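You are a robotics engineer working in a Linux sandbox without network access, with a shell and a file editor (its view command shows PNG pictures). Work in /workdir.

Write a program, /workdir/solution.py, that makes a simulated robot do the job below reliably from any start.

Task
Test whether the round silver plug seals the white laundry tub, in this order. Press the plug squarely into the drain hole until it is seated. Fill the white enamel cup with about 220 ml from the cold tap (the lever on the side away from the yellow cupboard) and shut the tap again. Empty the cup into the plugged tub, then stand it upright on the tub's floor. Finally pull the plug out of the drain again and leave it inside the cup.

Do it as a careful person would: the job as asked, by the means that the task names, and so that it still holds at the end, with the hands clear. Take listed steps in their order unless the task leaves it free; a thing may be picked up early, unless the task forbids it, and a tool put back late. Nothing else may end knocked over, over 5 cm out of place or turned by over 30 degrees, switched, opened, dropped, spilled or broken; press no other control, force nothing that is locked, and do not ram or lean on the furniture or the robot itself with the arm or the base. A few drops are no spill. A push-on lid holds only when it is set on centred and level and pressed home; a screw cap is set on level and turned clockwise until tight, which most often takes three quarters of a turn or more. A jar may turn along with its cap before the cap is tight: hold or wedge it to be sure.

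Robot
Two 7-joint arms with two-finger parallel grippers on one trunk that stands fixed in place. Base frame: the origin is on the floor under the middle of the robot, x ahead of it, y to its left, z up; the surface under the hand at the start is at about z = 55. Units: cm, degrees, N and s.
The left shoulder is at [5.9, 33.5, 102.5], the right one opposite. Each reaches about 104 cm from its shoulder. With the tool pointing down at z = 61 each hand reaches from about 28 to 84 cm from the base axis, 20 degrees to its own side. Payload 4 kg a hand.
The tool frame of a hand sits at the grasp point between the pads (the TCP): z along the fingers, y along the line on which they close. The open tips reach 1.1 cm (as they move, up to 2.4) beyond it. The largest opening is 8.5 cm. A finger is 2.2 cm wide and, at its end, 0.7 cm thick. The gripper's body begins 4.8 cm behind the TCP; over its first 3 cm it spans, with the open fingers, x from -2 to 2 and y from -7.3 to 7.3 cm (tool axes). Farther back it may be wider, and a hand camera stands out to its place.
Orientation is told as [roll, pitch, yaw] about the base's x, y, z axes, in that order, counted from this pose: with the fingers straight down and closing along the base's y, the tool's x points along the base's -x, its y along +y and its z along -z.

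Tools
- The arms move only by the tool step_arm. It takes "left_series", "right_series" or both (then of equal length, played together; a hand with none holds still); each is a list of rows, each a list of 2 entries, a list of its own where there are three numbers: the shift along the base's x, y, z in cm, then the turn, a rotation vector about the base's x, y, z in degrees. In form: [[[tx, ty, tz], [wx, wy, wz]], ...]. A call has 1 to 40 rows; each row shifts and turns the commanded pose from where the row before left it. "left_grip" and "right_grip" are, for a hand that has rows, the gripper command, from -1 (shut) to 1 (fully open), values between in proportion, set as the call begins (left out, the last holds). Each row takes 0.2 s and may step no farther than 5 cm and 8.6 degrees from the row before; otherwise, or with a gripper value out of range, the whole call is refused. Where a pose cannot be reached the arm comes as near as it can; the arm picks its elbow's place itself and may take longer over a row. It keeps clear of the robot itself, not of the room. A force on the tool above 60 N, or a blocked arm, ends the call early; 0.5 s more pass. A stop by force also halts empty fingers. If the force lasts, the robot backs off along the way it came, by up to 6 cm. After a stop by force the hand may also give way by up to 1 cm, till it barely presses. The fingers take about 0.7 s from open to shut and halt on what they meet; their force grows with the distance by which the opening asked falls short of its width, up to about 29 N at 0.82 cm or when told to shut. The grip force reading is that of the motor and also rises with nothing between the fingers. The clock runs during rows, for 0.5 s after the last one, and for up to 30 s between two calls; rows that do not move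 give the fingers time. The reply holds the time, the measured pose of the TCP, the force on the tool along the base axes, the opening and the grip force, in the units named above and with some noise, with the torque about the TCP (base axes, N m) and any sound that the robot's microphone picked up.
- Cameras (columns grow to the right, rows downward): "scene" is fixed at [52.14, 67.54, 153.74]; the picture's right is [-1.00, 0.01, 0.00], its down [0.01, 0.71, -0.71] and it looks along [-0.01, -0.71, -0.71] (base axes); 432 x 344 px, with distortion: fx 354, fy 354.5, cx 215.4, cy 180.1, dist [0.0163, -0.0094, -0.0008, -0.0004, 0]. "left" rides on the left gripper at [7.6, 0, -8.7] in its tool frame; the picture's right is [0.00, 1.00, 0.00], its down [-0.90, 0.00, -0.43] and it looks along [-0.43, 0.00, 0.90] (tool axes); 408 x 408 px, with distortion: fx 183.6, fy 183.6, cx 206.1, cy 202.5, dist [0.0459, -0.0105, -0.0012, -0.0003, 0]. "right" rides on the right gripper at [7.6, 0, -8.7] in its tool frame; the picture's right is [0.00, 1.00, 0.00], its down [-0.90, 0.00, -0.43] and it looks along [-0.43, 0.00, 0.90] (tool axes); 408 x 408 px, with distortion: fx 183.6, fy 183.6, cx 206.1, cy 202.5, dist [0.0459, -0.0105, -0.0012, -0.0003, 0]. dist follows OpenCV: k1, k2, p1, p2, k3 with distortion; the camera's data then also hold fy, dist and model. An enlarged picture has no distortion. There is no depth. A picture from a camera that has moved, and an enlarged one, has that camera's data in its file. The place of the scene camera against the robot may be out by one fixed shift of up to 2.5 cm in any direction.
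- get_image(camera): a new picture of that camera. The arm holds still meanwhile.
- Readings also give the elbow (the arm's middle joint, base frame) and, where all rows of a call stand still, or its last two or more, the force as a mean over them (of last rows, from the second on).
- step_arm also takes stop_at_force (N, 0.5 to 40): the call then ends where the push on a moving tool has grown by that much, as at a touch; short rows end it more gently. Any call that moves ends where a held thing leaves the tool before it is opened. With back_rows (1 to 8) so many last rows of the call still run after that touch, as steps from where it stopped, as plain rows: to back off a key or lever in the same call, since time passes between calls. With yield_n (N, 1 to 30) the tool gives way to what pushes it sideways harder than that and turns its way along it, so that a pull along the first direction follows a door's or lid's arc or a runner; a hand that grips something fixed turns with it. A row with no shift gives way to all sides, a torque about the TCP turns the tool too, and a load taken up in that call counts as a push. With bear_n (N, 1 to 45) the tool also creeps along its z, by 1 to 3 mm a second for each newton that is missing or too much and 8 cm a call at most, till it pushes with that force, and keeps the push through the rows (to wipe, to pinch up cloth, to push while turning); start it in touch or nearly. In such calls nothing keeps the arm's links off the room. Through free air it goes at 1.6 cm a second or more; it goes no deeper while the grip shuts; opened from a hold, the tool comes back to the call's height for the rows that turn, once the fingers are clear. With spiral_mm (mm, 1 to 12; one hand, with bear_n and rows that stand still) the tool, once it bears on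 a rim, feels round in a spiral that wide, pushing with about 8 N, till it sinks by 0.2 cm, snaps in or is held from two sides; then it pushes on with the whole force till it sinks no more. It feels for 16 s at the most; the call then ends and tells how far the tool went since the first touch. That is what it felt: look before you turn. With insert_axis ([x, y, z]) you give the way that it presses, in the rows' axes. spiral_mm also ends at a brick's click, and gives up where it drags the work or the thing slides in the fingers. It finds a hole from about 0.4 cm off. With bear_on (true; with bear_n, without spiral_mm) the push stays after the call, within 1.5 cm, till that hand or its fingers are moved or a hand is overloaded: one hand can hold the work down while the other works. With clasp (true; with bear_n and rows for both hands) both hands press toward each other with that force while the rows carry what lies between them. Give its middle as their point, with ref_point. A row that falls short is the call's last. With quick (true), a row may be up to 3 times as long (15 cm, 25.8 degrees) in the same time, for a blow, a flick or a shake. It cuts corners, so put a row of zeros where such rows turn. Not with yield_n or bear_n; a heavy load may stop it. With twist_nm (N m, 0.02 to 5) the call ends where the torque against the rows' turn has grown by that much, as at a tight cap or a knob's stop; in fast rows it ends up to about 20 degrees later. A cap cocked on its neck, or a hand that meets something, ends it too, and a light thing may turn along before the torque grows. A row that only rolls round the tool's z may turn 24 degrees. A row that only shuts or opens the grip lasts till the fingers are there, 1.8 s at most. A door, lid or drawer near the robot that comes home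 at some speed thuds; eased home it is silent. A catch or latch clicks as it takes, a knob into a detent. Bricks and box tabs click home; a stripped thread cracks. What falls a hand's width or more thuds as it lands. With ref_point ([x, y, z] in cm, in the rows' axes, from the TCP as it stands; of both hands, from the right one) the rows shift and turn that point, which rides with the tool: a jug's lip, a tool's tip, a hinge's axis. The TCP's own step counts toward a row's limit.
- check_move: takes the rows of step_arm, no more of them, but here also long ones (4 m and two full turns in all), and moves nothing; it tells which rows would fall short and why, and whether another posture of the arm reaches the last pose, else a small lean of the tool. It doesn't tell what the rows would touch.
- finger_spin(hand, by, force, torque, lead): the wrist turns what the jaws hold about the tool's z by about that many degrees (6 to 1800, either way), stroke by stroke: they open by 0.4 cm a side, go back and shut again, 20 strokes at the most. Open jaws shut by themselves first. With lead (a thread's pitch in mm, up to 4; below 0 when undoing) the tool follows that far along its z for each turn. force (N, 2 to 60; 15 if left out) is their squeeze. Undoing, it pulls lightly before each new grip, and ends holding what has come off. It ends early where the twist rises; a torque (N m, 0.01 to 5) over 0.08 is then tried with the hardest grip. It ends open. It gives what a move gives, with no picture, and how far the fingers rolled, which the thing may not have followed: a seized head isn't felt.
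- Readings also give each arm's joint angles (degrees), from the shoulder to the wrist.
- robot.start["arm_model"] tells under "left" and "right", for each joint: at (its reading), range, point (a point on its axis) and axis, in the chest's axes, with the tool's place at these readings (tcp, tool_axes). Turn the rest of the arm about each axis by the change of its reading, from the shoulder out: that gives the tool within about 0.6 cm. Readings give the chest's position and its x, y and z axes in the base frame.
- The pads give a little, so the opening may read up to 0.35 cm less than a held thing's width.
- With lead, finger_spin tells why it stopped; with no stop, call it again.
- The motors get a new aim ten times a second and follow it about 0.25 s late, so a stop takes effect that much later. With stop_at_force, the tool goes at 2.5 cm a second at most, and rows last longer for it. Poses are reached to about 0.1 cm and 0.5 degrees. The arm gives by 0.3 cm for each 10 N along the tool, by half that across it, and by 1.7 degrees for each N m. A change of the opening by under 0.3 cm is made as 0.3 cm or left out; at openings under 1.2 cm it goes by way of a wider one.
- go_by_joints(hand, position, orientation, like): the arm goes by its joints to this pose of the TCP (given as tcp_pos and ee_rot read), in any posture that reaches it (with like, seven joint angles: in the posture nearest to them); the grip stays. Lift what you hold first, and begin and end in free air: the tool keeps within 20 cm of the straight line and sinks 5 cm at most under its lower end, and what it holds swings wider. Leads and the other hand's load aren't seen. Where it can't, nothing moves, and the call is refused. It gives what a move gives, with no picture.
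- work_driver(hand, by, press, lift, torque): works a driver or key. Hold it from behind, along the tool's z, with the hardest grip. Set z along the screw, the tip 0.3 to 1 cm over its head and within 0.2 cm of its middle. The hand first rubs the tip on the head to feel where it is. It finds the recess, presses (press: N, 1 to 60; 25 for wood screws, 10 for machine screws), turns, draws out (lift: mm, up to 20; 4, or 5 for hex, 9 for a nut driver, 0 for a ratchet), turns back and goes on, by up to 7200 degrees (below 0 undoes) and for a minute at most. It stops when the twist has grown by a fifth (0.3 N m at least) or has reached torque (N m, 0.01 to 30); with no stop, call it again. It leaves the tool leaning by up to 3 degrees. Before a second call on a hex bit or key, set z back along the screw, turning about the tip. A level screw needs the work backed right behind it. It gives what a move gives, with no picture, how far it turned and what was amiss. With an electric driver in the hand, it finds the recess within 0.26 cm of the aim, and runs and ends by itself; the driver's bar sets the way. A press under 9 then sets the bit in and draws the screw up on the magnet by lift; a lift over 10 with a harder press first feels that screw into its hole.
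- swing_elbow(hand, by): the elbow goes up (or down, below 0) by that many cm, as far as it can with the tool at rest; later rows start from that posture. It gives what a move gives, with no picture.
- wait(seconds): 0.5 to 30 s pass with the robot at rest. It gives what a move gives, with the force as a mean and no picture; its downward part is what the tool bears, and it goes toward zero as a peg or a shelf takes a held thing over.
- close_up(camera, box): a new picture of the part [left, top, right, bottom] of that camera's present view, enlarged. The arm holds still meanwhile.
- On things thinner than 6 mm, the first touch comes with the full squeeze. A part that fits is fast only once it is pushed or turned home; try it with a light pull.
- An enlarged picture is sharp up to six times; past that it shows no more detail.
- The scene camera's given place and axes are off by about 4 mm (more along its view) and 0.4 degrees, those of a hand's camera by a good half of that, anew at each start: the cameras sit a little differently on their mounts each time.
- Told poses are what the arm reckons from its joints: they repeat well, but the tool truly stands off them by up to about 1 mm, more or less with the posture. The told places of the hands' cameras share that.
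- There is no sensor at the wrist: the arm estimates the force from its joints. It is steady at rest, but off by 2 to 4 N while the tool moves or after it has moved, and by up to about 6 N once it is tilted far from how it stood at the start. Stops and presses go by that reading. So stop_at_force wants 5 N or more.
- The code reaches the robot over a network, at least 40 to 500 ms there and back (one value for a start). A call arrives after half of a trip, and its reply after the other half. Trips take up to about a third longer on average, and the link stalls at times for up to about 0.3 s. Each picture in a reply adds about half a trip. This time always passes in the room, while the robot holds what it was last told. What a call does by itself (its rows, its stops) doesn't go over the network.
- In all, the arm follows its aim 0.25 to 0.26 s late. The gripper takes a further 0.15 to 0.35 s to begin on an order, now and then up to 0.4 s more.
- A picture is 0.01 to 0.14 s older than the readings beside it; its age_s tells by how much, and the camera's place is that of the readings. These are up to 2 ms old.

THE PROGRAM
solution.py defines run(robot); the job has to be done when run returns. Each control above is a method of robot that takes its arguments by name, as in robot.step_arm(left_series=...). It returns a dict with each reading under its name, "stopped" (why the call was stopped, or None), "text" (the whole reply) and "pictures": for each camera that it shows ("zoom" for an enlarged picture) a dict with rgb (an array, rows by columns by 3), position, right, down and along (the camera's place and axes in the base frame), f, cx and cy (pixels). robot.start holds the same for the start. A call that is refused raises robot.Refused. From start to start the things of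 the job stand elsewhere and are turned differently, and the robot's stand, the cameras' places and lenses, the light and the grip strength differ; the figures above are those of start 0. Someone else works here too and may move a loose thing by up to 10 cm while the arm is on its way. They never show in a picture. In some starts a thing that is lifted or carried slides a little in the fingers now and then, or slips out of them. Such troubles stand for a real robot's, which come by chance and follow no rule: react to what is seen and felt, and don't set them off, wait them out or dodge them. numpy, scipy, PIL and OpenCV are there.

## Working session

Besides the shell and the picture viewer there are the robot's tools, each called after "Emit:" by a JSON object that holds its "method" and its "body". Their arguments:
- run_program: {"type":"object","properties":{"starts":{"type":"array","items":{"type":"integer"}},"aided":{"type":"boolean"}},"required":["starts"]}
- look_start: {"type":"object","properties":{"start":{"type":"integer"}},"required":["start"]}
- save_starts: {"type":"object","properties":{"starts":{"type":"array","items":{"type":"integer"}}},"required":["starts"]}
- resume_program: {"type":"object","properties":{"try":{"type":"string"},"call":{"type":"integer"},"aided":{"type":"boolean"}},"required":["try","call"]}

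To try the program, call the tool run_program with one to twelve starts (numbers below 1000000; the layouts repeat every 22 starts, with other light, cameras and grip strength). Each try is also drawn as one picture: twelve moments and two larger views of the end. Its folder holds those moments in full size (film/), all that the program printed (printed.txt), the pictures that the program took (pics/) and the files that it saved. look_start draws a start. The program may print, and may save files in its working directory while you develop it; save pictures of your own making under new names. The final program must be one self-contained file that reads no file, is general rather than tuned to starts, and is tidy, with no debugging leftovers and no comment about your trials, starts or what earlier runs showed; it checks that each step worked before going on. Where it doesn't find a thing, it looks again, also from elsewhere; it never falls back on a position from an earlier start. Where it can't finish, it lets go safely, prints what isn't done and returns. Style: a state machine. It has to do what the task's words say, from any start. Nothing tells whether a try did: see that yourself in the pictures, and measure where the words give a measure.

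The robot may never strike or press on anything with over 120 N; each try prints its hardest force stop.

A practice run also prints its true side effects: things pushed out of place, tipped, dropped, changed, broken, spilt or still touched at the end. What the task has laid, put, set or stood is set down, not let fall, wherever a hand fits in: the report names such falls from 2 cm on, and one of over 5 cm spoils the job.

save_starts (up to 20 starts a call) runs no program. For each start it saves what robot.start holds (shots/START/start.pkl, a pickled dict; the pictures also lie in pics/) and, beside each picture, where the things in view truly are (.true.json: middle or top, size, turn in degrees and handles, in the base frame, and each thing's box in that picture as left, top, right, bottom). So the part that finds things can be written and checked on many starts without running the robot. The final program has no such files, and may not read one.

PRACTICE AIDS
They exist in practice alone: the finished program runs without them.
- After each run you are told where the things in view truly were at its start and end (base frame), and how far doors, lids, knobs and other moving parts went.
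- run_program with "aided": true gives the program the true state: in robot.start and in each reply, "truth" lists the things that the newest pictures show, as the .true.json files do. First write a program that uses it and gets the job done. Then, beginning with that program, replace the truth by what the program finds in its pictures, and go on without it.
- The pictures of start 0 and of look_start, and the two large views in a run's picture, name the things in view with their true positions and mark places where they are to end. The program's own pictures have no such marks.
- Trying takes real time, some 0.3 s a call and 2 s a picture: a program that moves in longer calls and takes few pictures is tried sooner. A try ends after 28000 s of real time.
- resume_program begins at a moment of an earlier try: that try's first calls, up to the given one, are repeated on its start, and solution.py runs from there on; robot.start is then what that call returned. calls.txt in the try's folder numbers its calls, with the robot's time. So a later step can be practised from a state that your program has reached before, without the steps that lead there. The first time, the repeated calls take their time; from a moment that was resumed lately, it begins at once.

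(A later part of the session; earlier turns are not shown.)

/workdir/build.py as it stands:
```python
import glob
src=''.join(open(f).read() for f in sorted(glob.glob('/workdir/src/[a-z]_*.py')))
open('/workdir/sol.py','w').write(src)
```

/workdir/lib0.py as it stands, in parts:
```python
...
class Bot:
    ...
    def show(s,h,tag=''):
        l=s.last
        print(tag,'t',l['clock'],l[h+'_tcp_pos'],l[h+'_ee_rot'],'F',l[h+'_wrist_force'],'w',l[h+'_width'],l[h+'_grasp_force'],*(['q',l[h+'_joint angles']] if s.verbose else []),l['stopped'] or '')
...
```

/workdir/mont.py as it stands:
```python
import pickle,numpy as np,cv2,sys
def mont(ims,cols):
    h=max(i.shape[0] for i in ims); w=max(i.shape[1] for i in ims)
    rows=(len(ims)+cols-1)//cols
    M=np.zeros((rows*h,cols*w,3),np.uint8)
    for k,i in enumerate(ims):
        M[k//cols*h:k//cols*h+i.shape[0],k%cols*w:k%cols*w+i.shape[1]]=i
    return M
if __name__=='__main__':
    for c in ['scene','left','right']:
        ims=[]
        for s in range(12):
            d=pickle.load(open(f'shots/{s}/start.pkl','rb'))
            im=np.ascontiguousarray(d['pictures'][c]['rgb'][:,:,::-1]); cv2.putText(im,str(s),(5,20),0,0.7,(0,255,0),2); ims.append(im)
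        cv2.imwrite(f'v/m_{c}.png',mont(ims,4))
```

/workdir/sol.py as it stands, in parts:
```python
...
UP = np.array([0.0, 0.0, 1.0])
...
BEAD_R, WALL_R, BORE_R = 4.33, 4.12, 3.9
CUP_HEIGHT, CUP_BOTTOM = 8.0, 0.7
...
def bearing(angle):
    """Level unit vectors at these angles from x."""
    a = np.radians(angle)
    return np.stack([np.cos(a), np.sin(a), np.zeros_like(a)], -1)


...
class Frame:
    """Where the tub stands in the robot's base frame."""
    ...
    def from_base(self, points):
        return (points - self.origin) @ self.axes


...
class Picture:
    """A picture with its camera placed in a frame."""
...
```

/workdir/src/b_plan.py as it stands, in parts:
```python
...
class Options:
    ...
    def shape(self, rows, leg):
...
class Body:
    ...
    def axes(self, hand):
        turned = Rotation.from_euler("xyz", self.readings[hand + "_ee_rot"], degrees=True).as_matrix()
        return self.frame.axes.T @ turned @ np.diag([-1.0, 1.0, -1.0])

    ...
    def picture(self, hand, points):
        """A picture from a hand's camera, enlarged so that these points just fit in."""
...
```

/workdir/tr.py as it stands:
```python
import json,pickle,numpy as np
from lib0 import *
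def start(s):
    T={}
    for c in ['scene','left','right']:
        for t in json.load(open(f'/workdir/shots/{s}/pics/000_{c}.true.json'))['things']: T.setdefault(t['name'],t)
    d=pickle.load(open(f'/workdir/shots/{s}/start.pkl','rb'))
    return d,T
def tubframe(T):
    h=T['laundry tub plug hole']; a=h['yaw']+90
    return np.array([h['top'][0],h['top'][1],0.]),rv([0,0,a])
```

View /workdir/v/a.png

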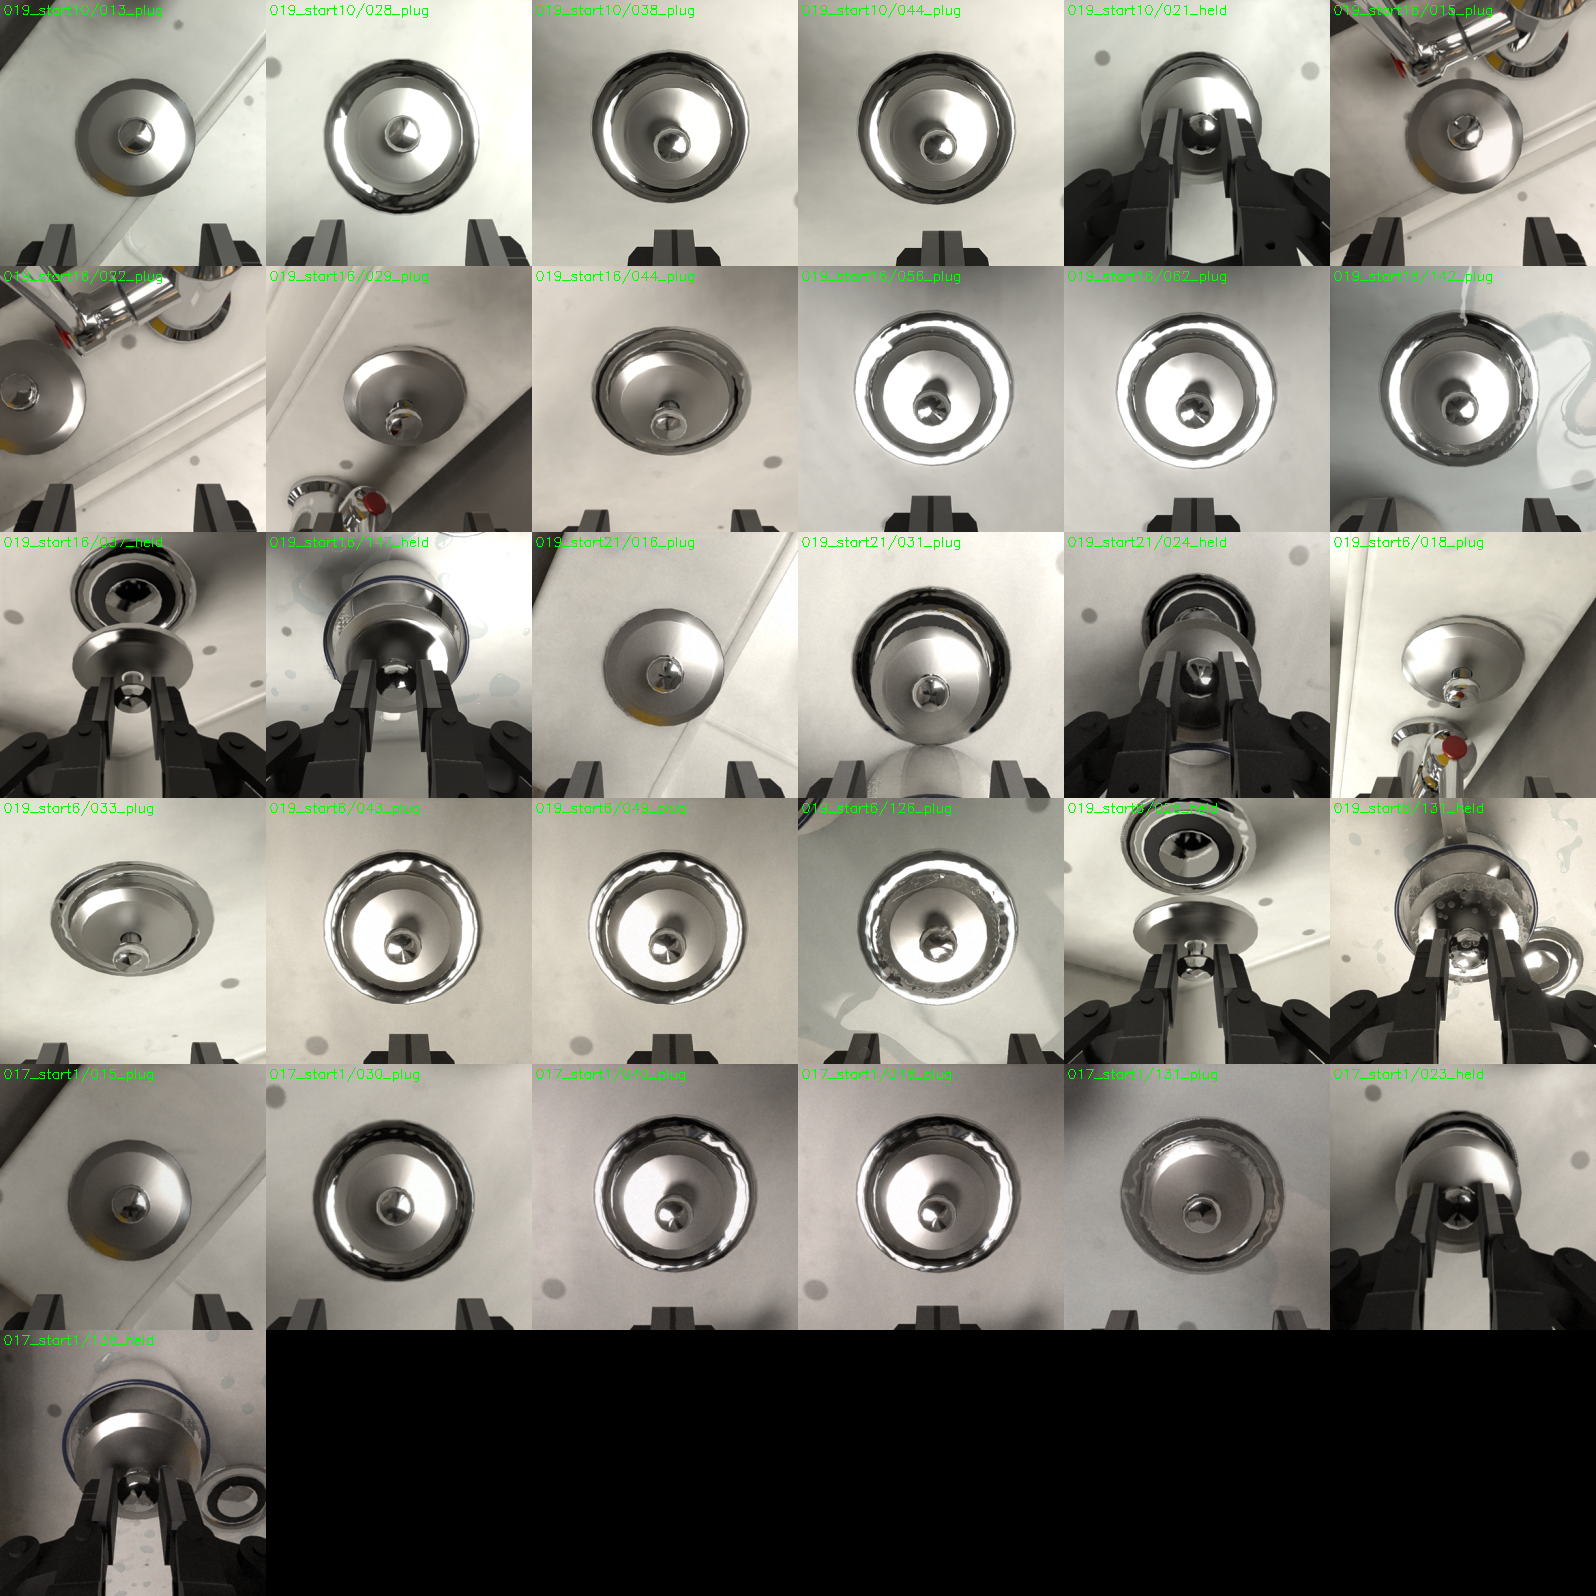

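View /workdir/v/o.png

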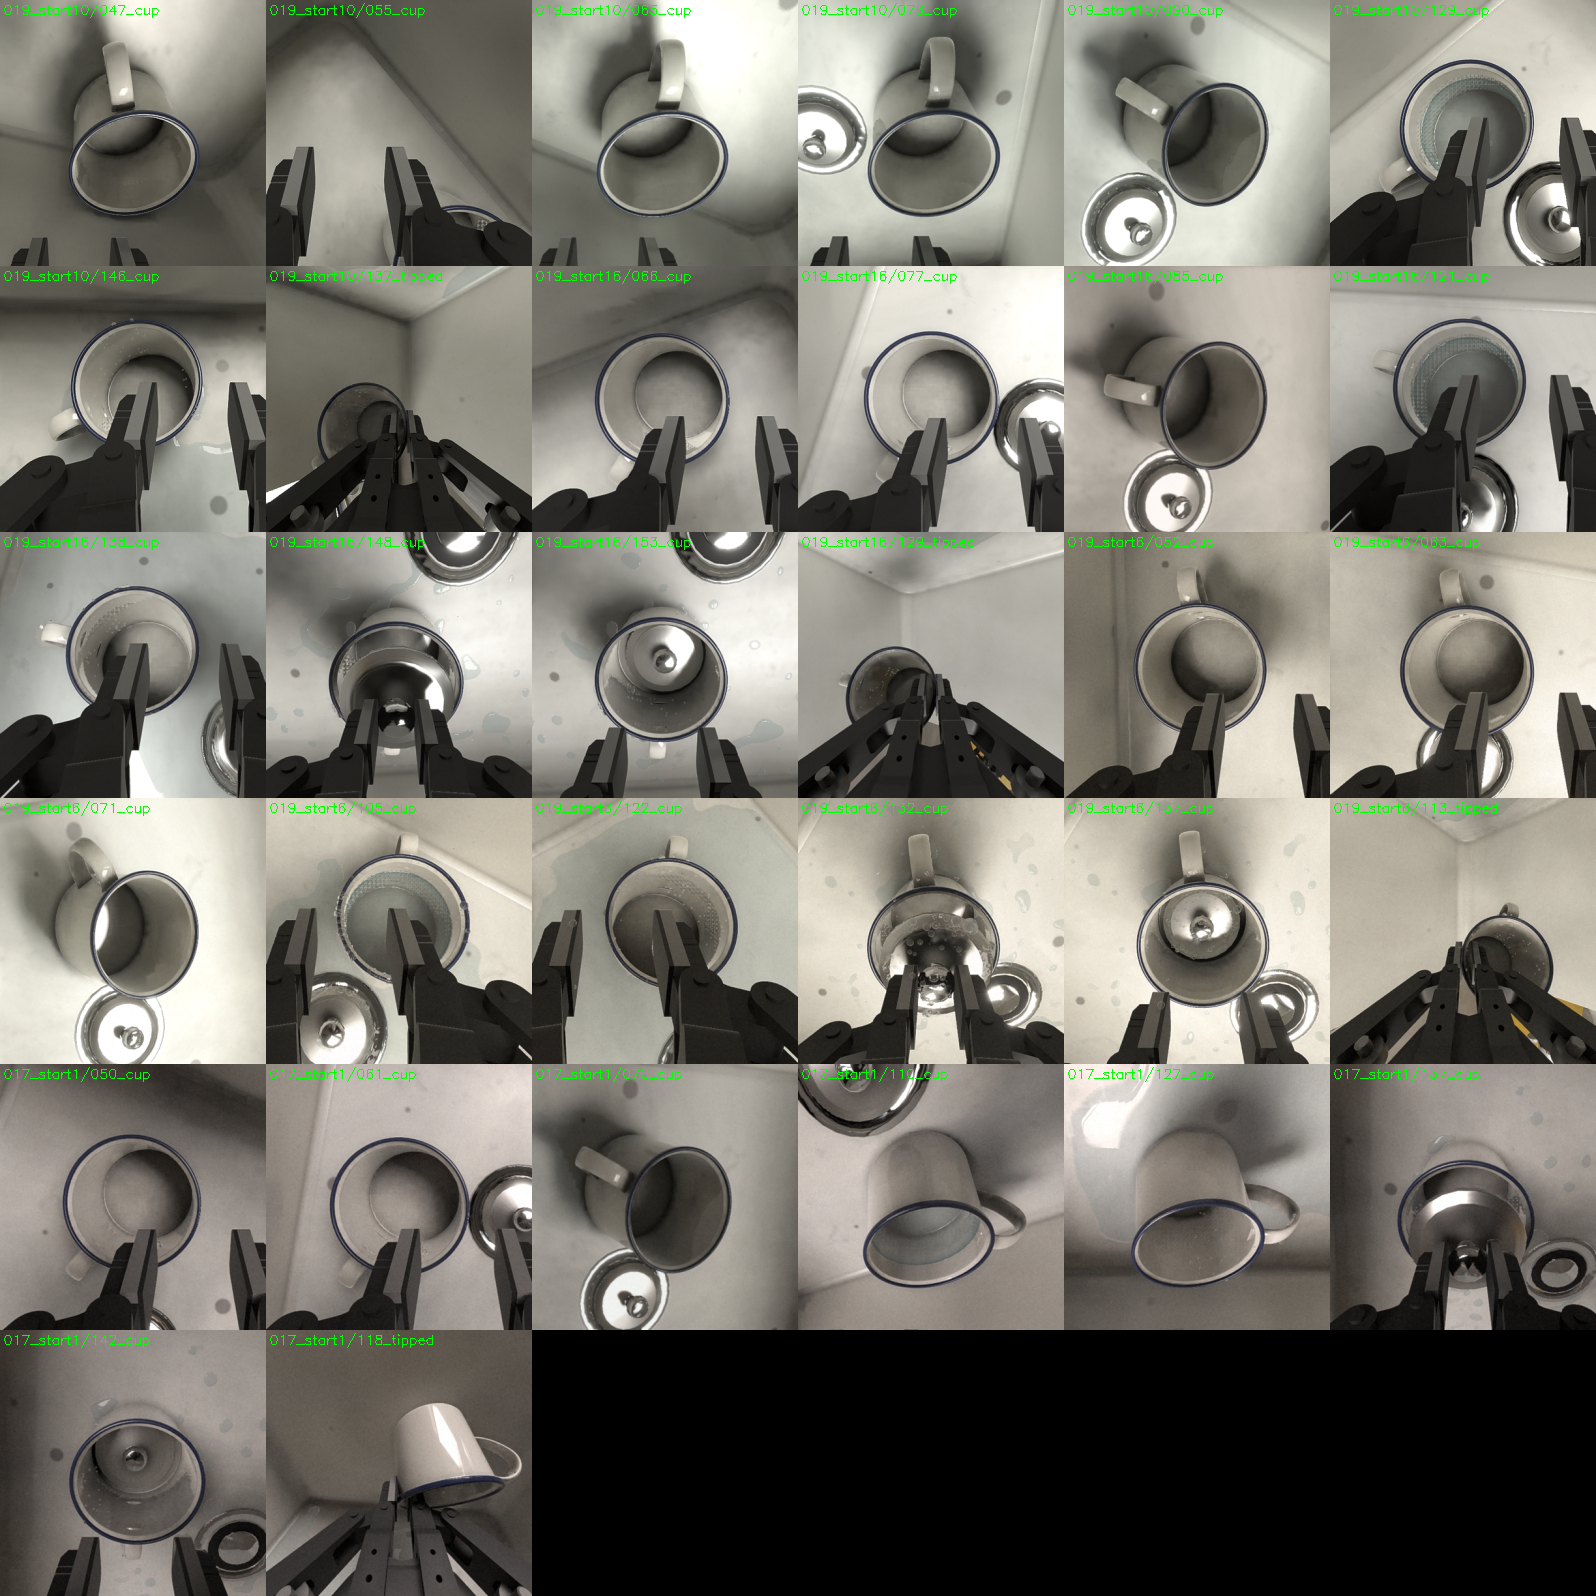

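```bash
cd /workdir; cat > ds.py <<'E'
import glob,pickle,numpy as np,cv2
from sol import *
np.set_printoptions(precision=2,suppress=True,linewidth=200)
def load(f):
    d=pickle.load(open(f,'rb')); d['fr']=Frame(*d['frame']); d['pic']=Picture(d['data'],d['fr']); d['f']='/'.join(f.split('/')[-2:])[:-4]
    T=d['truth']; fr=d['fr']
    if 'plug' in T:
        t=T['plug']; p=fr.from_base(np.array(t['centre'])); p[2]=t['foot_top_z'][0]; d['plug']=p
    if 'mixing cup' in T:
        t=T['mixing cup']; hd=t['yaw']-fr.angle; p=fr.from_base(np.array(t['centre']))-1.6*bearing(hd); p[2]=t['foot_top_z'][0]; d['cup']=p; d['handle']=hd
    return d
def samples(*kinds,pat='0*'):
    for k in kinds:
        for f in sorted(glob.glob(f'/workdir/runs/{pat}/*_{k}.pkl')): yield load(f)
E
python3 - <<'E'
from ds import *
for d in samples('floor','deck','plug',pat='019_start1*'):
    print(d['f'],d['data']['rgb'].shape,round(d['data']['f']),d['pic'].position,d.get('plug'),{k:v for k,v in d['data'].items() if k not in('rgb','position','right','down','along','f')})
print(d['truth'])
E
```

```text
019_start10/008_floor (408, 408, 3) 293 [  1.91  11.77 109.07] [23.76 14.71 86.  ] {'cx': 238.6, 'cy': 311.6, 'age_s': 0.038}
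019_start16/006_floor (408, 408, 3) 305 [ -8.36  11.75 109.95] [23.33  5.8  86.  ] {'cx': 244.1, 'cy': 325.1, 'age_s': 0.05}
019_start10/010_deck (408, 408, 3) 380 [ 15.7   18.36 119.28] [23.76 14.71 86.  ] {'cx': 190.0, 'cy': 326.1, 'age_s': 0.044}
019_start16/008_deck (408, 408, 3) 443 [  4.25  17.32 119.72] [23.33  5.8  86.  ] {'cx': 233.4, 'cy': 346.4, 'age_s': 0.046}
019_start10/013_plug (408, 408, 3) 660 [ 22.8   15.81 110.77] [23.76 14.71 86.  ] {'cx': 204.2, 'cy': 276.5, 'age_s': 0.039}
019_start10/028_plug (408, 408, 3) 656 [-0.64  1.22 79.81] [ 0.07 -0.07 55.  ] {'cx': 207.8, 'cy': 270.5, 'age_s': 0.039}
019_start10/038_plug (408, 408, 3) 666 [ 7.26 -1.72 79.05] [ 0.07 -0.07 55.  ] {'cx': 206.0, 'cy': 284.2, 'age_s': 0.025}
019_start10/044_plug (408, 408, 3) 666 [ 7.27 -1.77 79.  ] [ 0.07 -0.07 55.  ] {'cx': 209.4, 'cy': 286.1, 'age_s': 0.04}
019_start16/015_plug (408, 408, 3) 655 [ 20.46   7.26 110.59] [23.33  5.8  86.  ] {'cx': 202.4, 'cy': 272.2, 'age_s': 0.024}
019_start16/022_plug (408, 408, 3) 660 [ 20.46   7.44 110.64] [26.73 10.89 86.  ] {'cx': 204.2, 'cy': 272.8, 'age_s': 0.056}
019_start16/029_plug (408, 408, 3) 657 [ 18.25  23.29 105.07] [26.73 10.89 86.  ] {'cx': 207.8, 'cy': 316.6, 'age_s': 0.048}
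019_start16/044_plug (408, 408, 3) 655 [-9.84 11.56 74.11] [-0.14 -0.   55.  ] {'cx': 209.5, 'cy': 312.6, 'age_s': 0.055}
019_start16/056_plug (408, 408, 3) 666 [ 2.87  6.94 78.83] [-0.14 -0.   55.  ] {'cx': 209.6, 'cy': 296.7, 'age_s': 0.036}
019_start16/062_plug (408, 408, 3) 672 [ 2.72  6.97 78.91] [-0.14 -0.   55.  ] {'cx': 204.2, 'cy': 299.4, 'age_s': 0.023}
019_start16/142_plug (408, 408, 3) 668 [ 6.93 -0.55 78.99] [-0.14 -0.   55.  ] {'cx': 204.2, 'cy': 297.0, 'age_s': 0.044}
{'plug': {'name': 'plug', 'centre': [64.5, -6.3, 56.3], 'size': [6.8, 6.8, 2.7], 'yaw': -131.0, 'tilt': 0, 'foot_top_z': [55.0, 57.7], 'handles': [[64.5, -6.3, 57.2]], 'n': 142}, 'laundry tub plug hole': {'name': 'laundry tub plug hole', 'top': [64.6, -6.2, 55.0], 'size': [2.4, 2.4], 'yaw': -45.0, 'n': 142}, 'mixing cup': {'name': 'mixing cup', 'centre': [52.3, -10.2, 59.0], 'size': [11.8, 8.6, 8.0], 'yaw': -142.0, 'tilt': 0, 'foot_top_z': [55.0, 63.0], 'handles': [[47.8, -13.7, 60.1]], 'n': 142}, 'laundry tub': {'name': 'laundry tub', 'centre': [66.8, -3.9, 43.0], 'size': [56.0, 61.3, 86.0], 'yaw': -45.0, 'tilt': 0, 'foot_top_z': [0.0, 86.0], 'n': 142}, 'laundry tub inside': {'name': 'laundry tub inside', 'top': [62.4, -8.3, 55.0], 'size': [50.4, 43.4], 'yaw': -45.0, 'n': 142}, 'tap spout': {'name': 'tap spout', 'centre': [78.3, 7.6, 113.0], 'handles': [[70.4, -0.4, 109.3]], 'moves': 'turns', 'axis': [0.0, 0.0, 1.0], 'pivot': [83.8, 13.1, 95.0], 'now': 0.0, 'shut_open': [0.0, 60.0], 'n': 121}, 'hot tap': {'name': 'hot tap', 'centre': [79.3, 17.6, 93.1], 'handles': [[78.7, 18.2, 97.5]], 'moves': 'turns', 'axis': [0.71, -0.71, 0.0], 'pivot': [80.9, 16.0, 91.0], 'now': 0.0, 'shut_open': [0.0, 85.0], 'n': 142}, 'cold tap': {'name': 'cold tap', 'centre': [88.3, 8.6, 93.1], 'handles': [[88.9, 8.0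, 97.5]], 'moves': 'turns', 'axis': [0.71, -0.71, 0.0], 'pivot': [86.7, 10.2, 91.0], 'now': 0.0, 'shut_open': [0.0, 85.0], 'n': 142}}
```

```bash
cd /workdir; cat > src/d_see.py <<'E'


# ---------------------------------------------------------------- seeing

def dashes(corners, spacing):
    """An outline: short dashes (n, 2, 3) along the line through these corners."""
    corners = np.asarray(corners, float)
    length = np.r_[0, np.cumsum(np.linalg.norm(np.diff(corners, axis=0), axis=1))]
    at = np.arange(spacing / 2, length[-1], spacing)[:, None] + [0, 0.01]
    return np.stack([np.interp(at, length, corners[:, axis]) for axis in range(3)], -1)


def hoop(radius, height, count=40):
    """The outline of a level circle."""
    return radius * bearing(np.arange(count)[:, None] * 360.0 / count + [0, 0.5]) + height * UP


class Picture:
    """A picture with its camera placed in a frame."""

    def __init__(self, data, frame):
        self.data, self.rgb = data, data["rgb"].astype(np.float32)
        self.position = frame.from_base(np.array(data["position"], float))
        self.axes = np.array([data["right"], data["down"], data["along"]], float) @ frame.axes
        self.fields = {}

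    def pixels(self, points):
        seen = (points - self.position) @ self.axes.T
        depth = np.maximum(seen[..., 2], 1e-3)
        x, y = np.clip(seen[..., 0] / depth, -1.8, 1.8), np.clip(seen[..., 1] / depth, -1.8, 1.8)
        if "dist" in self.data:
            k1, k2, p1, p2, k3 = self.data["dist"]
            square = x * x + y * y
            scale = 1 + square * (k1 + square * (k2 + square * k3))
            x, y = (x * scale + 2 * p1 * x * y + p2 * (square + 2 * x * x),
                    y * scale + p1 * (square + 2 * y * y) + 2 * p2 * x * y)
        return np.stack([self.data["f"] * x + self.data["cx"], self.data.get("fy", self.data["f"]) * y + self.data["cy"]], -1)

    def sample(self, image, points, outside=0.0):
        """Values of a one-channel image of this picture where these points show."""
        pixels = self.pixels(points)
        return ndimage.map_coordinates(image, [pixels[..., 1], pixels[..., 0]], order=1, cval=outside)

    def edges(self, blur):
        """The picture's thin edges, as complex numbers of twice their angle, smeared over `blur` pixels."""
        if 0 not in self.fields:
            light = cv2.GaussianBlur(np.sqrt(self.rgb.mean(2) + 5), (0, 0), 0.9)
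            gx, gy = (np.int16(100 * cv2.Sobel(light, cv2.CV_32F, *order)) for order in ((1, 0), (0, 1)))
            grain = np.median(np.hypot(gx, gy)) + 8
            thin = cv2.Canny(gx, gy, 2 * grain, 3.5 * grain, L2gradient=True) > 0
            self.fields[0] = thin * np.exp(2j * np.arctan2(gy, gx)) * np.hypot(gx, gy) / np.maximum(np.abs(gx) + np.abs(gy), 1)
        if blur not in self.fields:
            field = ndimage.gaussian_filter(self.fields[0], blur) * blur * np.sqrt(2 * np.pi)
            self.fields[blur] = field / np.maximum(np.abs(field), 1)
        return self.fields[blur]

    def match(self, outlines, cm):
        """For each dash of these outlines (..., 2, 3): up to 1 where an edge runs along it, within about `cm`."""
        scale = self.data["f"] / np.linalg.norm(outlines.reshape(-1, 3)[::7].mean(0) - self.position)
        pixels = self.pixels(outlines)
        way = (pixels[..., 1, :] - pixels[..., 0, :]) @ [1, 1j]
        field = self.edges(max(0.8, round(4 * cm * scale) / 4))
        found = ndimage.map_coordinates(field, [pixels[..., 0, 1], pixels[..., 0, 0]], order=1)
        return -(found * np.exp(-2j * np.angle(way))).real


def water_volume(picture, foot):
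    """The ml in the upright cup, from the height of the water's blue-green edge on the far inner wall."""
    far = np.degrees(np.arctan2(*(foot - picture.position)[1::-1]))
    heights = np.arange(-0.3, CUP_HEIGHT - CUP_BOTTOM - 0.5, 0.05)
    wall = foot + BORE_R * bearing(far + np.arange(-50, 51, 2.0)) + (CUP_BOTTOM + heights)[:, None, None] * UP
    red, green, blue = np.moveaxis(picture.rgb + 3, -1, 0)
    tint = np.median(picture.sample(np.log((green + blue) / (2 * red)), wall), 1)
    step = np.convolve(tint, np.r_[-np.ones(6), 0, np.ones(6)] / 6, "valid")
    if step.max() < 0.03:
        return 0.0
    return max(0.0, np.pi * BORE_R ** 2 * heights[6 + step.argmax()])
E
python3 build.py; python3 - <<'E'
from ds import *
from mont import mont
from tr import start
ims=[]
def e(p): 
    return np.repeat((np.abs(p.edges(1) if 0 else (p.edges(1),p.fields[0])[1])>0)[...,None],3,2).astype(np.uint8)*255
for s in (0,10):
    d,T=start(s)
    for c in ('left','right'): ims.append(e(Picture(d['pictures'][c],Frame())))
for f in '019_start16/006_floor 017_start1/006_floor 019_start16/008_deck 019_start16/044_plug 019_start16/056_plug 019_start6/126_plug 019_start16/147_held 019_start21/024_held 019_start16/066_cup 019_start10/047_cup 017_start1/061_cup 019_start16/153_cup'.split():
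    ims.append(e(load(f'runs/{f}.pkl')['pic']))
cv2.imwrite('v/o.png',mont(ims,4))
E
```

```text
(no output)
```

View /workdir/v/o.png

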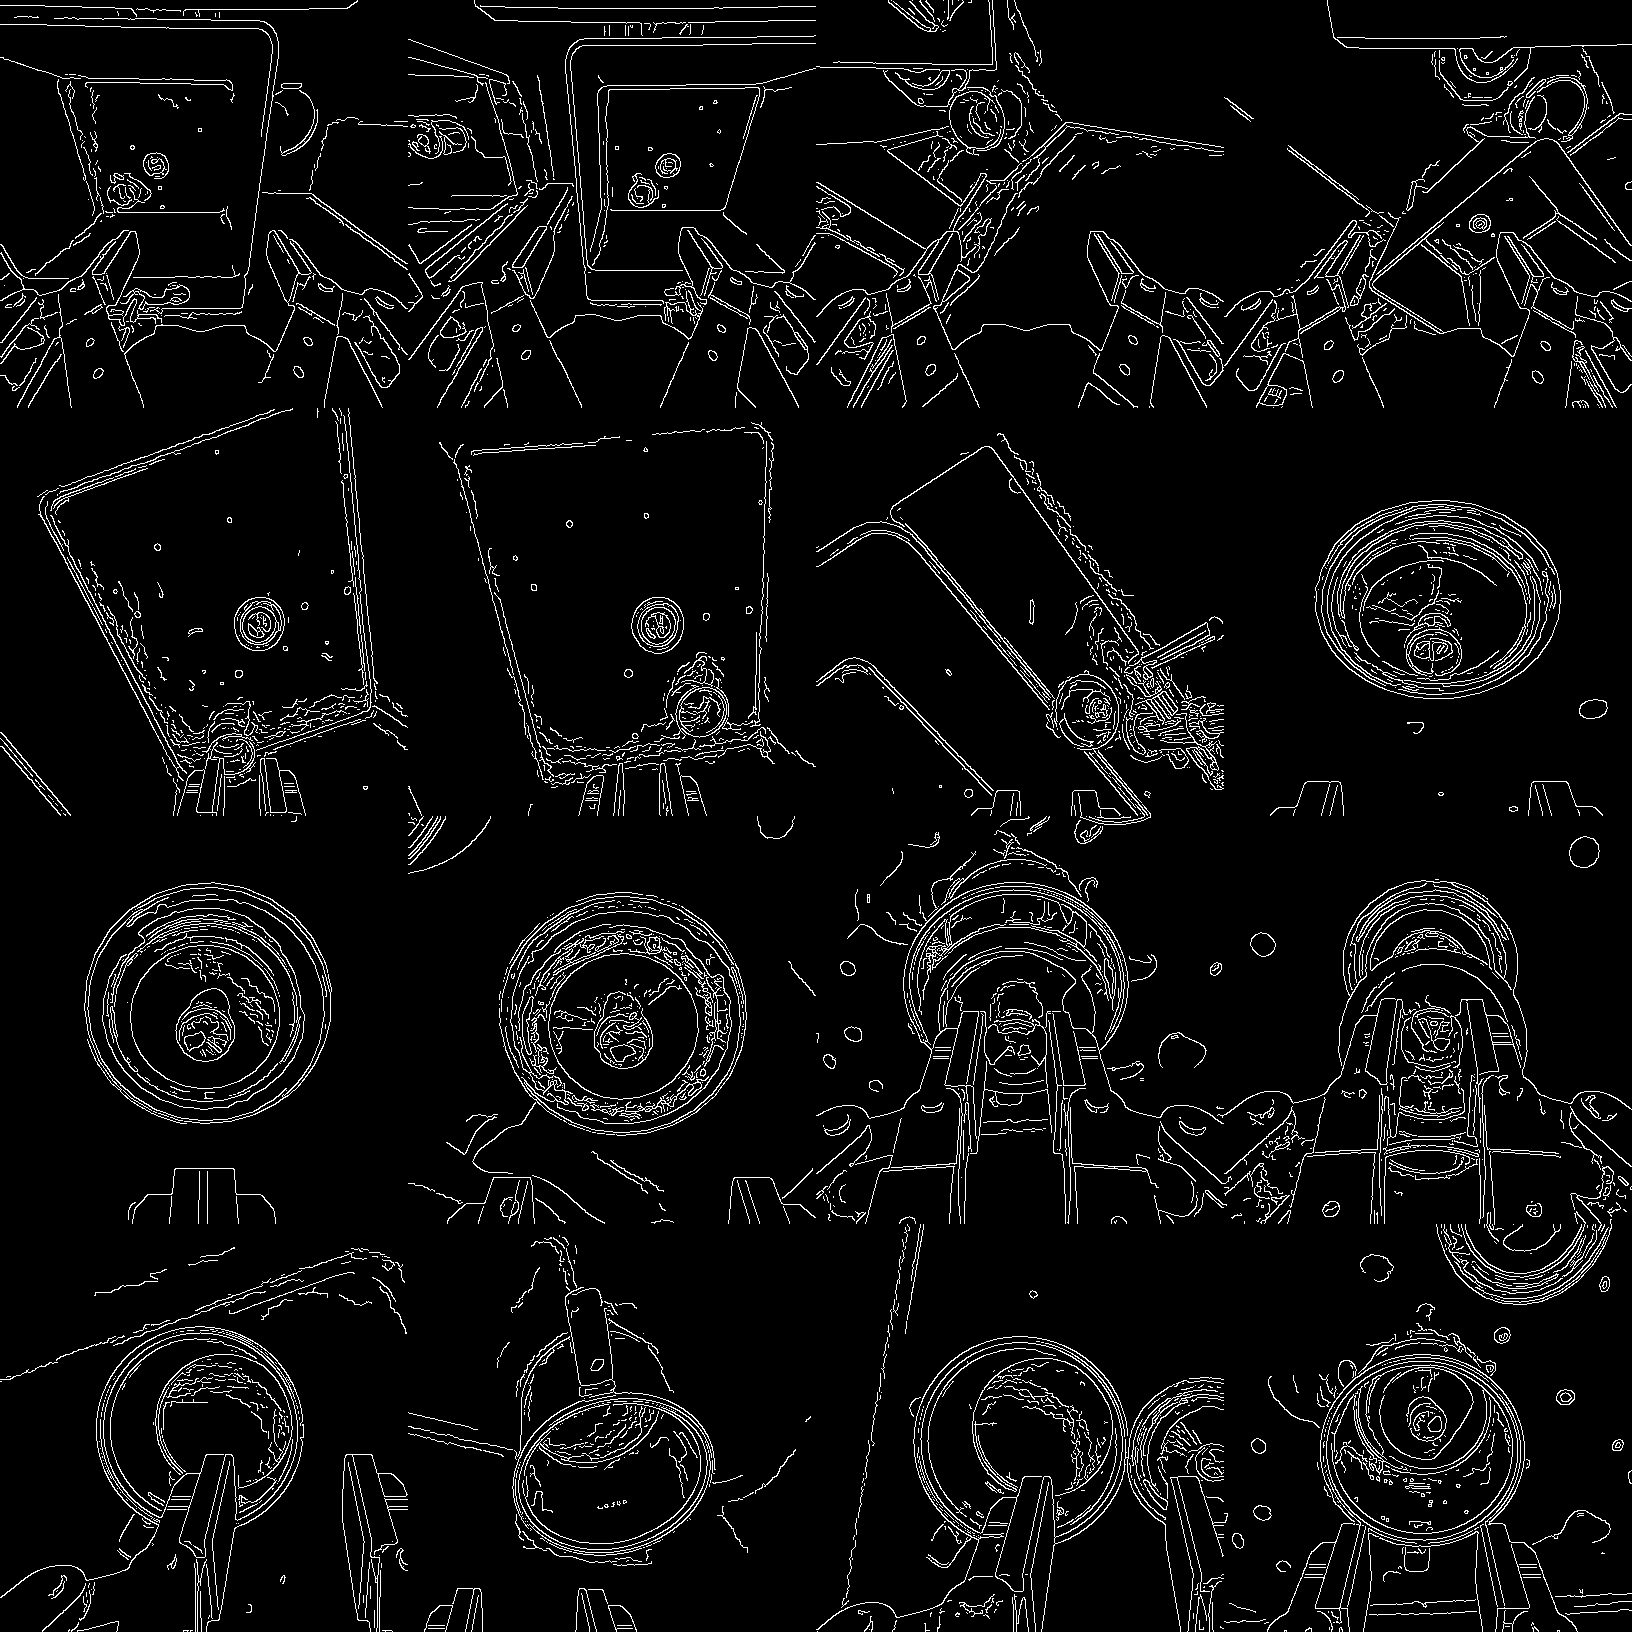

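```bash
cd /workdir; python3 - <<'E'
import re
s=open('src/d_see.py').read()
old=s[s.index("            grain = np.median"):s.index("        if blur not in self.fields")]
new='''            slope = np.hypot(gx, gy)
            grain = np.median(slope) + 8
            thin = cv2.Canny(gx, gy, 2 * grain, 3.5 * grain, L2gradient=True) > 0
            thin &= slope > 1.25 * np.minimum(cv2.GaussianBlur(slope, (0, 0), 2.5), 12 * grain)     # not soft shadows
            self.fields[0] = thin * np.exp(2j * np.arctan2(gy, gx))
'''
s=s.replace(old,new)
s=s.replace('''def water_volume(''','''def search(score, middle, reach, step, finest, count=3):
    """The values round `middle` with the best `score(values, blur)`, and that score: a grid with
    this step for each value, then finer and finer grids round its best points."""
    def grid(reach, step):
        ticks = [np.arange(-round(r / s), round(r / s) + 1) * s for r, s in zip(reach, step)]
        return np.stack(np.meshgrid(*ticks, indexing="ij"), -1)

    step = np.array(step, float)
    values = middle + grid(reach, step)
    flat = values.reshape(-1, len(step))
    scores = np.concatenate([score(part, max(0.6 * step[0], finest)) for part in np.array_split(flat, len(flat) // 2000 + 1)])
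    scores = scores.reshape(values.shape[:-1])
    peaks = np.flatnonzero(scores >= ndimage.maximum_filter(scores, 3))
    found = []
    for best in flat[peaks[np.argsort(-scores.flat[peaks])[:count]]]:
        for size in 0.6 ** np.arange(1, 3 + np.log(finest / step[0]) / np.log(0.6)):
            tried = best + grid(step * size, step * size).reshape(-1, len(step))
            best = tried[score(tried, max(0.6 * size * step[0], finest)).argmax()]
        found.append((score(best[None], finest)[0], best))
    return max(found, key=lambda pair: pair[0])[::-1]


def water_volume(''')
open('src/d_see.py','w').write(s)
E
python3 build.py; cat > m1.py <<'E'
from ds import *
def rz(items,R,Z):
    M=[]
    for pic,c in items:
        o=np.array([[hoop(r,z,60) for r in R] for z in Z])+c
        M.append(pic.match(o,0.03).mean(-1))
    return np.mean(M,0)
def fit(pic,c,out):
    v,s=search(lambda v,b:pic.match(out+np.c_[v,np.full(len(v),c[2])][:,None,None],b).mean(1),c[:2],(.8,.8),(.2,.2),0.04)
    return np.r_[v,c[2]],s
def peaks(M,R,Z,th=0.3):
    P=(M>=ndimage.maximum_filter(M,5))&(M>th)
    for i,j in zip(*np.nonzero(P)): print('   r %.2f z %.2f s %.2f'%(R[j],Z[i],M[i,j]))
if __name__=='__main__':
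    R=np.arange(0.3,5,0.025);Z=np.arange(-0.6,3.2,0.05); ims=[]
    for name,sel,out in (('deck',lambda d:d['plug'][2]>80,hoop(3.4,0.2)),('drain',lambda d:d['plug'][2]<60 and np.hypot(*d['plug'][:2])<0.3,hoop(4.5,0))):
        it=[]
        for d in samples('plug'):
            if not sel(d) or np.hypot(*(d['plug']-d['guess'])[:2])>1: continue
            c,s=fit(d['pic'],d['plug'],out); print(d['f'],c-d['plug'],round(s,2)); it.append((d['pic'],c))
        M=rz(it,R,Z); peaks(M,R,Z); ims.append(cv2.resize(np.uint8(np.clip(M[::-1],0,1)*255),None,fx=5,fy=5,interpolation=0))
    cv2.imwrite('v/o.png',np.vstack(ims))
E
python3 m1.py
```

```text
017_start1/015_plug [0.13 0.24 0.  ] 0.73
019_start10/013_plug [-0.15 -0.01  0.  ] 0.61
019_start16/015_plug [ 0.  -0.1  0. ] 0.53
019_start16/029_plug [0.05 0.14 0.  ] 0.61
019_start21/016_plug [0.01 0.14 0.  ] 0.64
019_start6/018_plug [-0.09 -0.15  0.  ] 0.67
   r 3.40 z 0.20 s 0.55
   r 2.75 z 0.45 s 0.33
   r 0.95 z 1.75 s 0.38
   r 0.93 z 2.30 s 0.44
017_start1/030_plug [0.27 0.35 0.  ] 0.77
017_start1/040_plug [ 0.22 -0.17  0.  ] 0.55
017_start1/046_plug [ 0.21 -0.21  0.  ] 0.57
017_start1/131_plug [0.25 0.33 0.  ] 0.49
019_start10/028_plug [-0.13  0.02  0.  ] 0.78
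019_start10/038_plug [-0.2  -0.08  0.  ] 0.86
019_start10/044_plug [-0.22 -0.1   0.  ] 0.88
019_start16/044_plug [0.22 0.21 0.  ] 0.69
019_start16/056_plug [0.   0.13 0.  ] 0.79
019_start16/062_plug [0.05 0.28 0.  ] 0.81
019_start16/142_plug [0.17 0.13 0.  ] 0.79
019_start6/033_plug [-0.2   0.13  0.  ] 0.73
019_start6/043_plug [ 0.18 -0.15  0.  ] 0.85
019_start6/049_plug [ 0.16 -0.12  0.  ] 0.85
019_start6/126_plug [-0.04 -0.18  0.  ] 0.81
   r 4.03 z -0.50 s 0.31
   r 3.55 z -0.05 s 0.35
   r 4.50 z 0.00 s 0.66
   r 3.98 z 0.05 s 0.32
   r 3.48 z 0.25 s 0.36
   r 3.93 z 0.25 s 0.31
   r 3.60 z 0.40 s 0.31
   r 3.38 z 0.45 s 0.39
   r 2.70 z 0.70 s 0.35
   r 3.45 z 0.70 s 0.35
   r 4.15 z 0.70 s 0.34
   r 0.95 z 2.30 s 0.44
```

View /workdir/v/o.png

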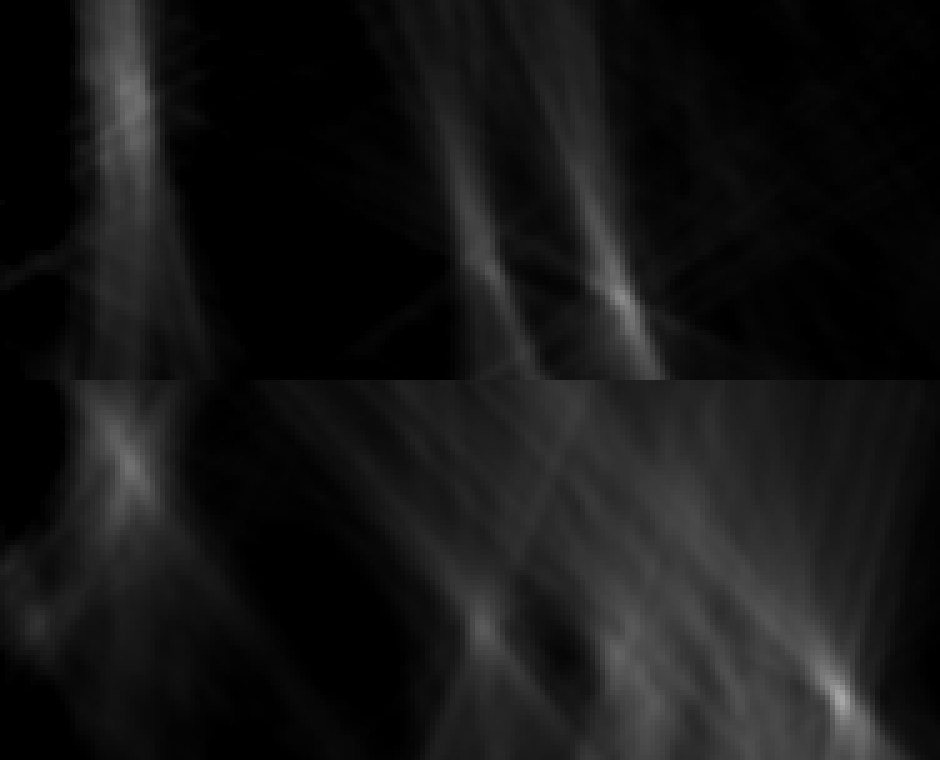

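```bash
cd /workdir; cat > m2.py <<'E'
from ds import *
from tr import start
# mean top views of edges at the rim's height and the floor
g=np.stack(np.meshgrid(np.arange(-32,38,0.1),np.arange(-32,32,0.1)),-1)
out=[]
for z in (DECK,FLOOR):
    acc=0
    for s in range(40):
        d,T=start(s); h=T['laundry tub plug hole']; fr=Frame(h['top'][0],h['top'][1],h['yaw']+90)
        for c in ('left','right'):
            p=Picture(d['pictures'][c],fr); p.edges(1)
            acc=acc+p.sample(np.abs(p.fields[0]),np.dstack([g,np.full(g.shape[:2],z)]))
    out.append(acc/80)
    a=acc/80; xs=g[0,:,0]; ys=g[:,0,1]
    px=a[np.abs(ys)<18].mean(0); py=a[:,(xs>-18)&(xs<12)].mean(1); pd=a[:,(xs>24)&(xs<32)].mean(1)
    for n,pr,t in (('x',px,xs),('y',py,ys),('deck y',pd,ys)):
        k=(pr>=ndimage.maximum_filter(pr,5))&(pr>0.1); print(z,n,list(zip(t[k].round(1),pr[k].round(2))))
cv2.imwrite('v/o.png',np.uint8(np.clip(np.hstack(out)*600,0,255)))
E
python3 m2.py | sed 's/np.float64//g'
```

```text
86.0 x [((-27.8), np.float32(0.14)), ((-26.9), np.float32(0.25)), ((20.2), np.float32(0.21)), ((31.9), np.float32(0.19))]
86.0 y [((-28.2), np.float32(0.24)), ((-27.3), np.float32(0.2)), ((-26.9), np.float32(0.19)), ((28.0), np.float32(0.34))]
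86.0 deck y [((-28.1), np.float32(0.14)), ((-8.9), np.float32(0.1)), ((-8.1), np.float32(0.11)), ((-5.7), np.float32(0.11)), ((-4.8), np.float32(0.13)), ((-2.4), np.float32(0.14)), ((-1.7), np.float32(0.12)), ((0.3), np.float32(0.13)), ((2.2), np.float32(0.11)), ((2.5), np.float32(0.11)), ((6.7), np.float32(0.11)), ((7.2), np.float32(0.1)), ((7.8), np.float32(0.1)), ((9.4), np.float32(0.11)), ((9.8), np.float32(0.11)), ((10.5), np.float32(0.11)), ((12.5), np.float32(0.11)), ((13.0), np.float32(0.11)), ((14.1), np.float32(0.12)), ((15.4), np.float32(0.11)), ((27.7), np.float32(0.17))]
55.0 x [((-26.0), np.float32(0.25)), ((-25.2), np.float32(0.12)), ((-24.0), np.float32(0.1)), ((18.7), np.float32(0.37))]
55.0 y [((-25.8), np.float32(0.38)), ((-24.2), np.float32(0.15)), ((-22.1), np.float32(0.1)), ((-4.5), np.float32(0.12)), ((25.4), np.float32(0.11)), ((27.4), np.float32(0.21))]
55.0 deck y [((-32.0), np.float32(0.11)), ((-28.2), np.float32(0.11)), ((-24.9), np.float32(0.1)), ((-1.1), np.float32(0.11)), ((2.3), np.float32(0.13)), ((3.3), np.float32(0.11)), ((25.1), np.float32(0.12)), ((26.4), np.float32(0.12))]
```

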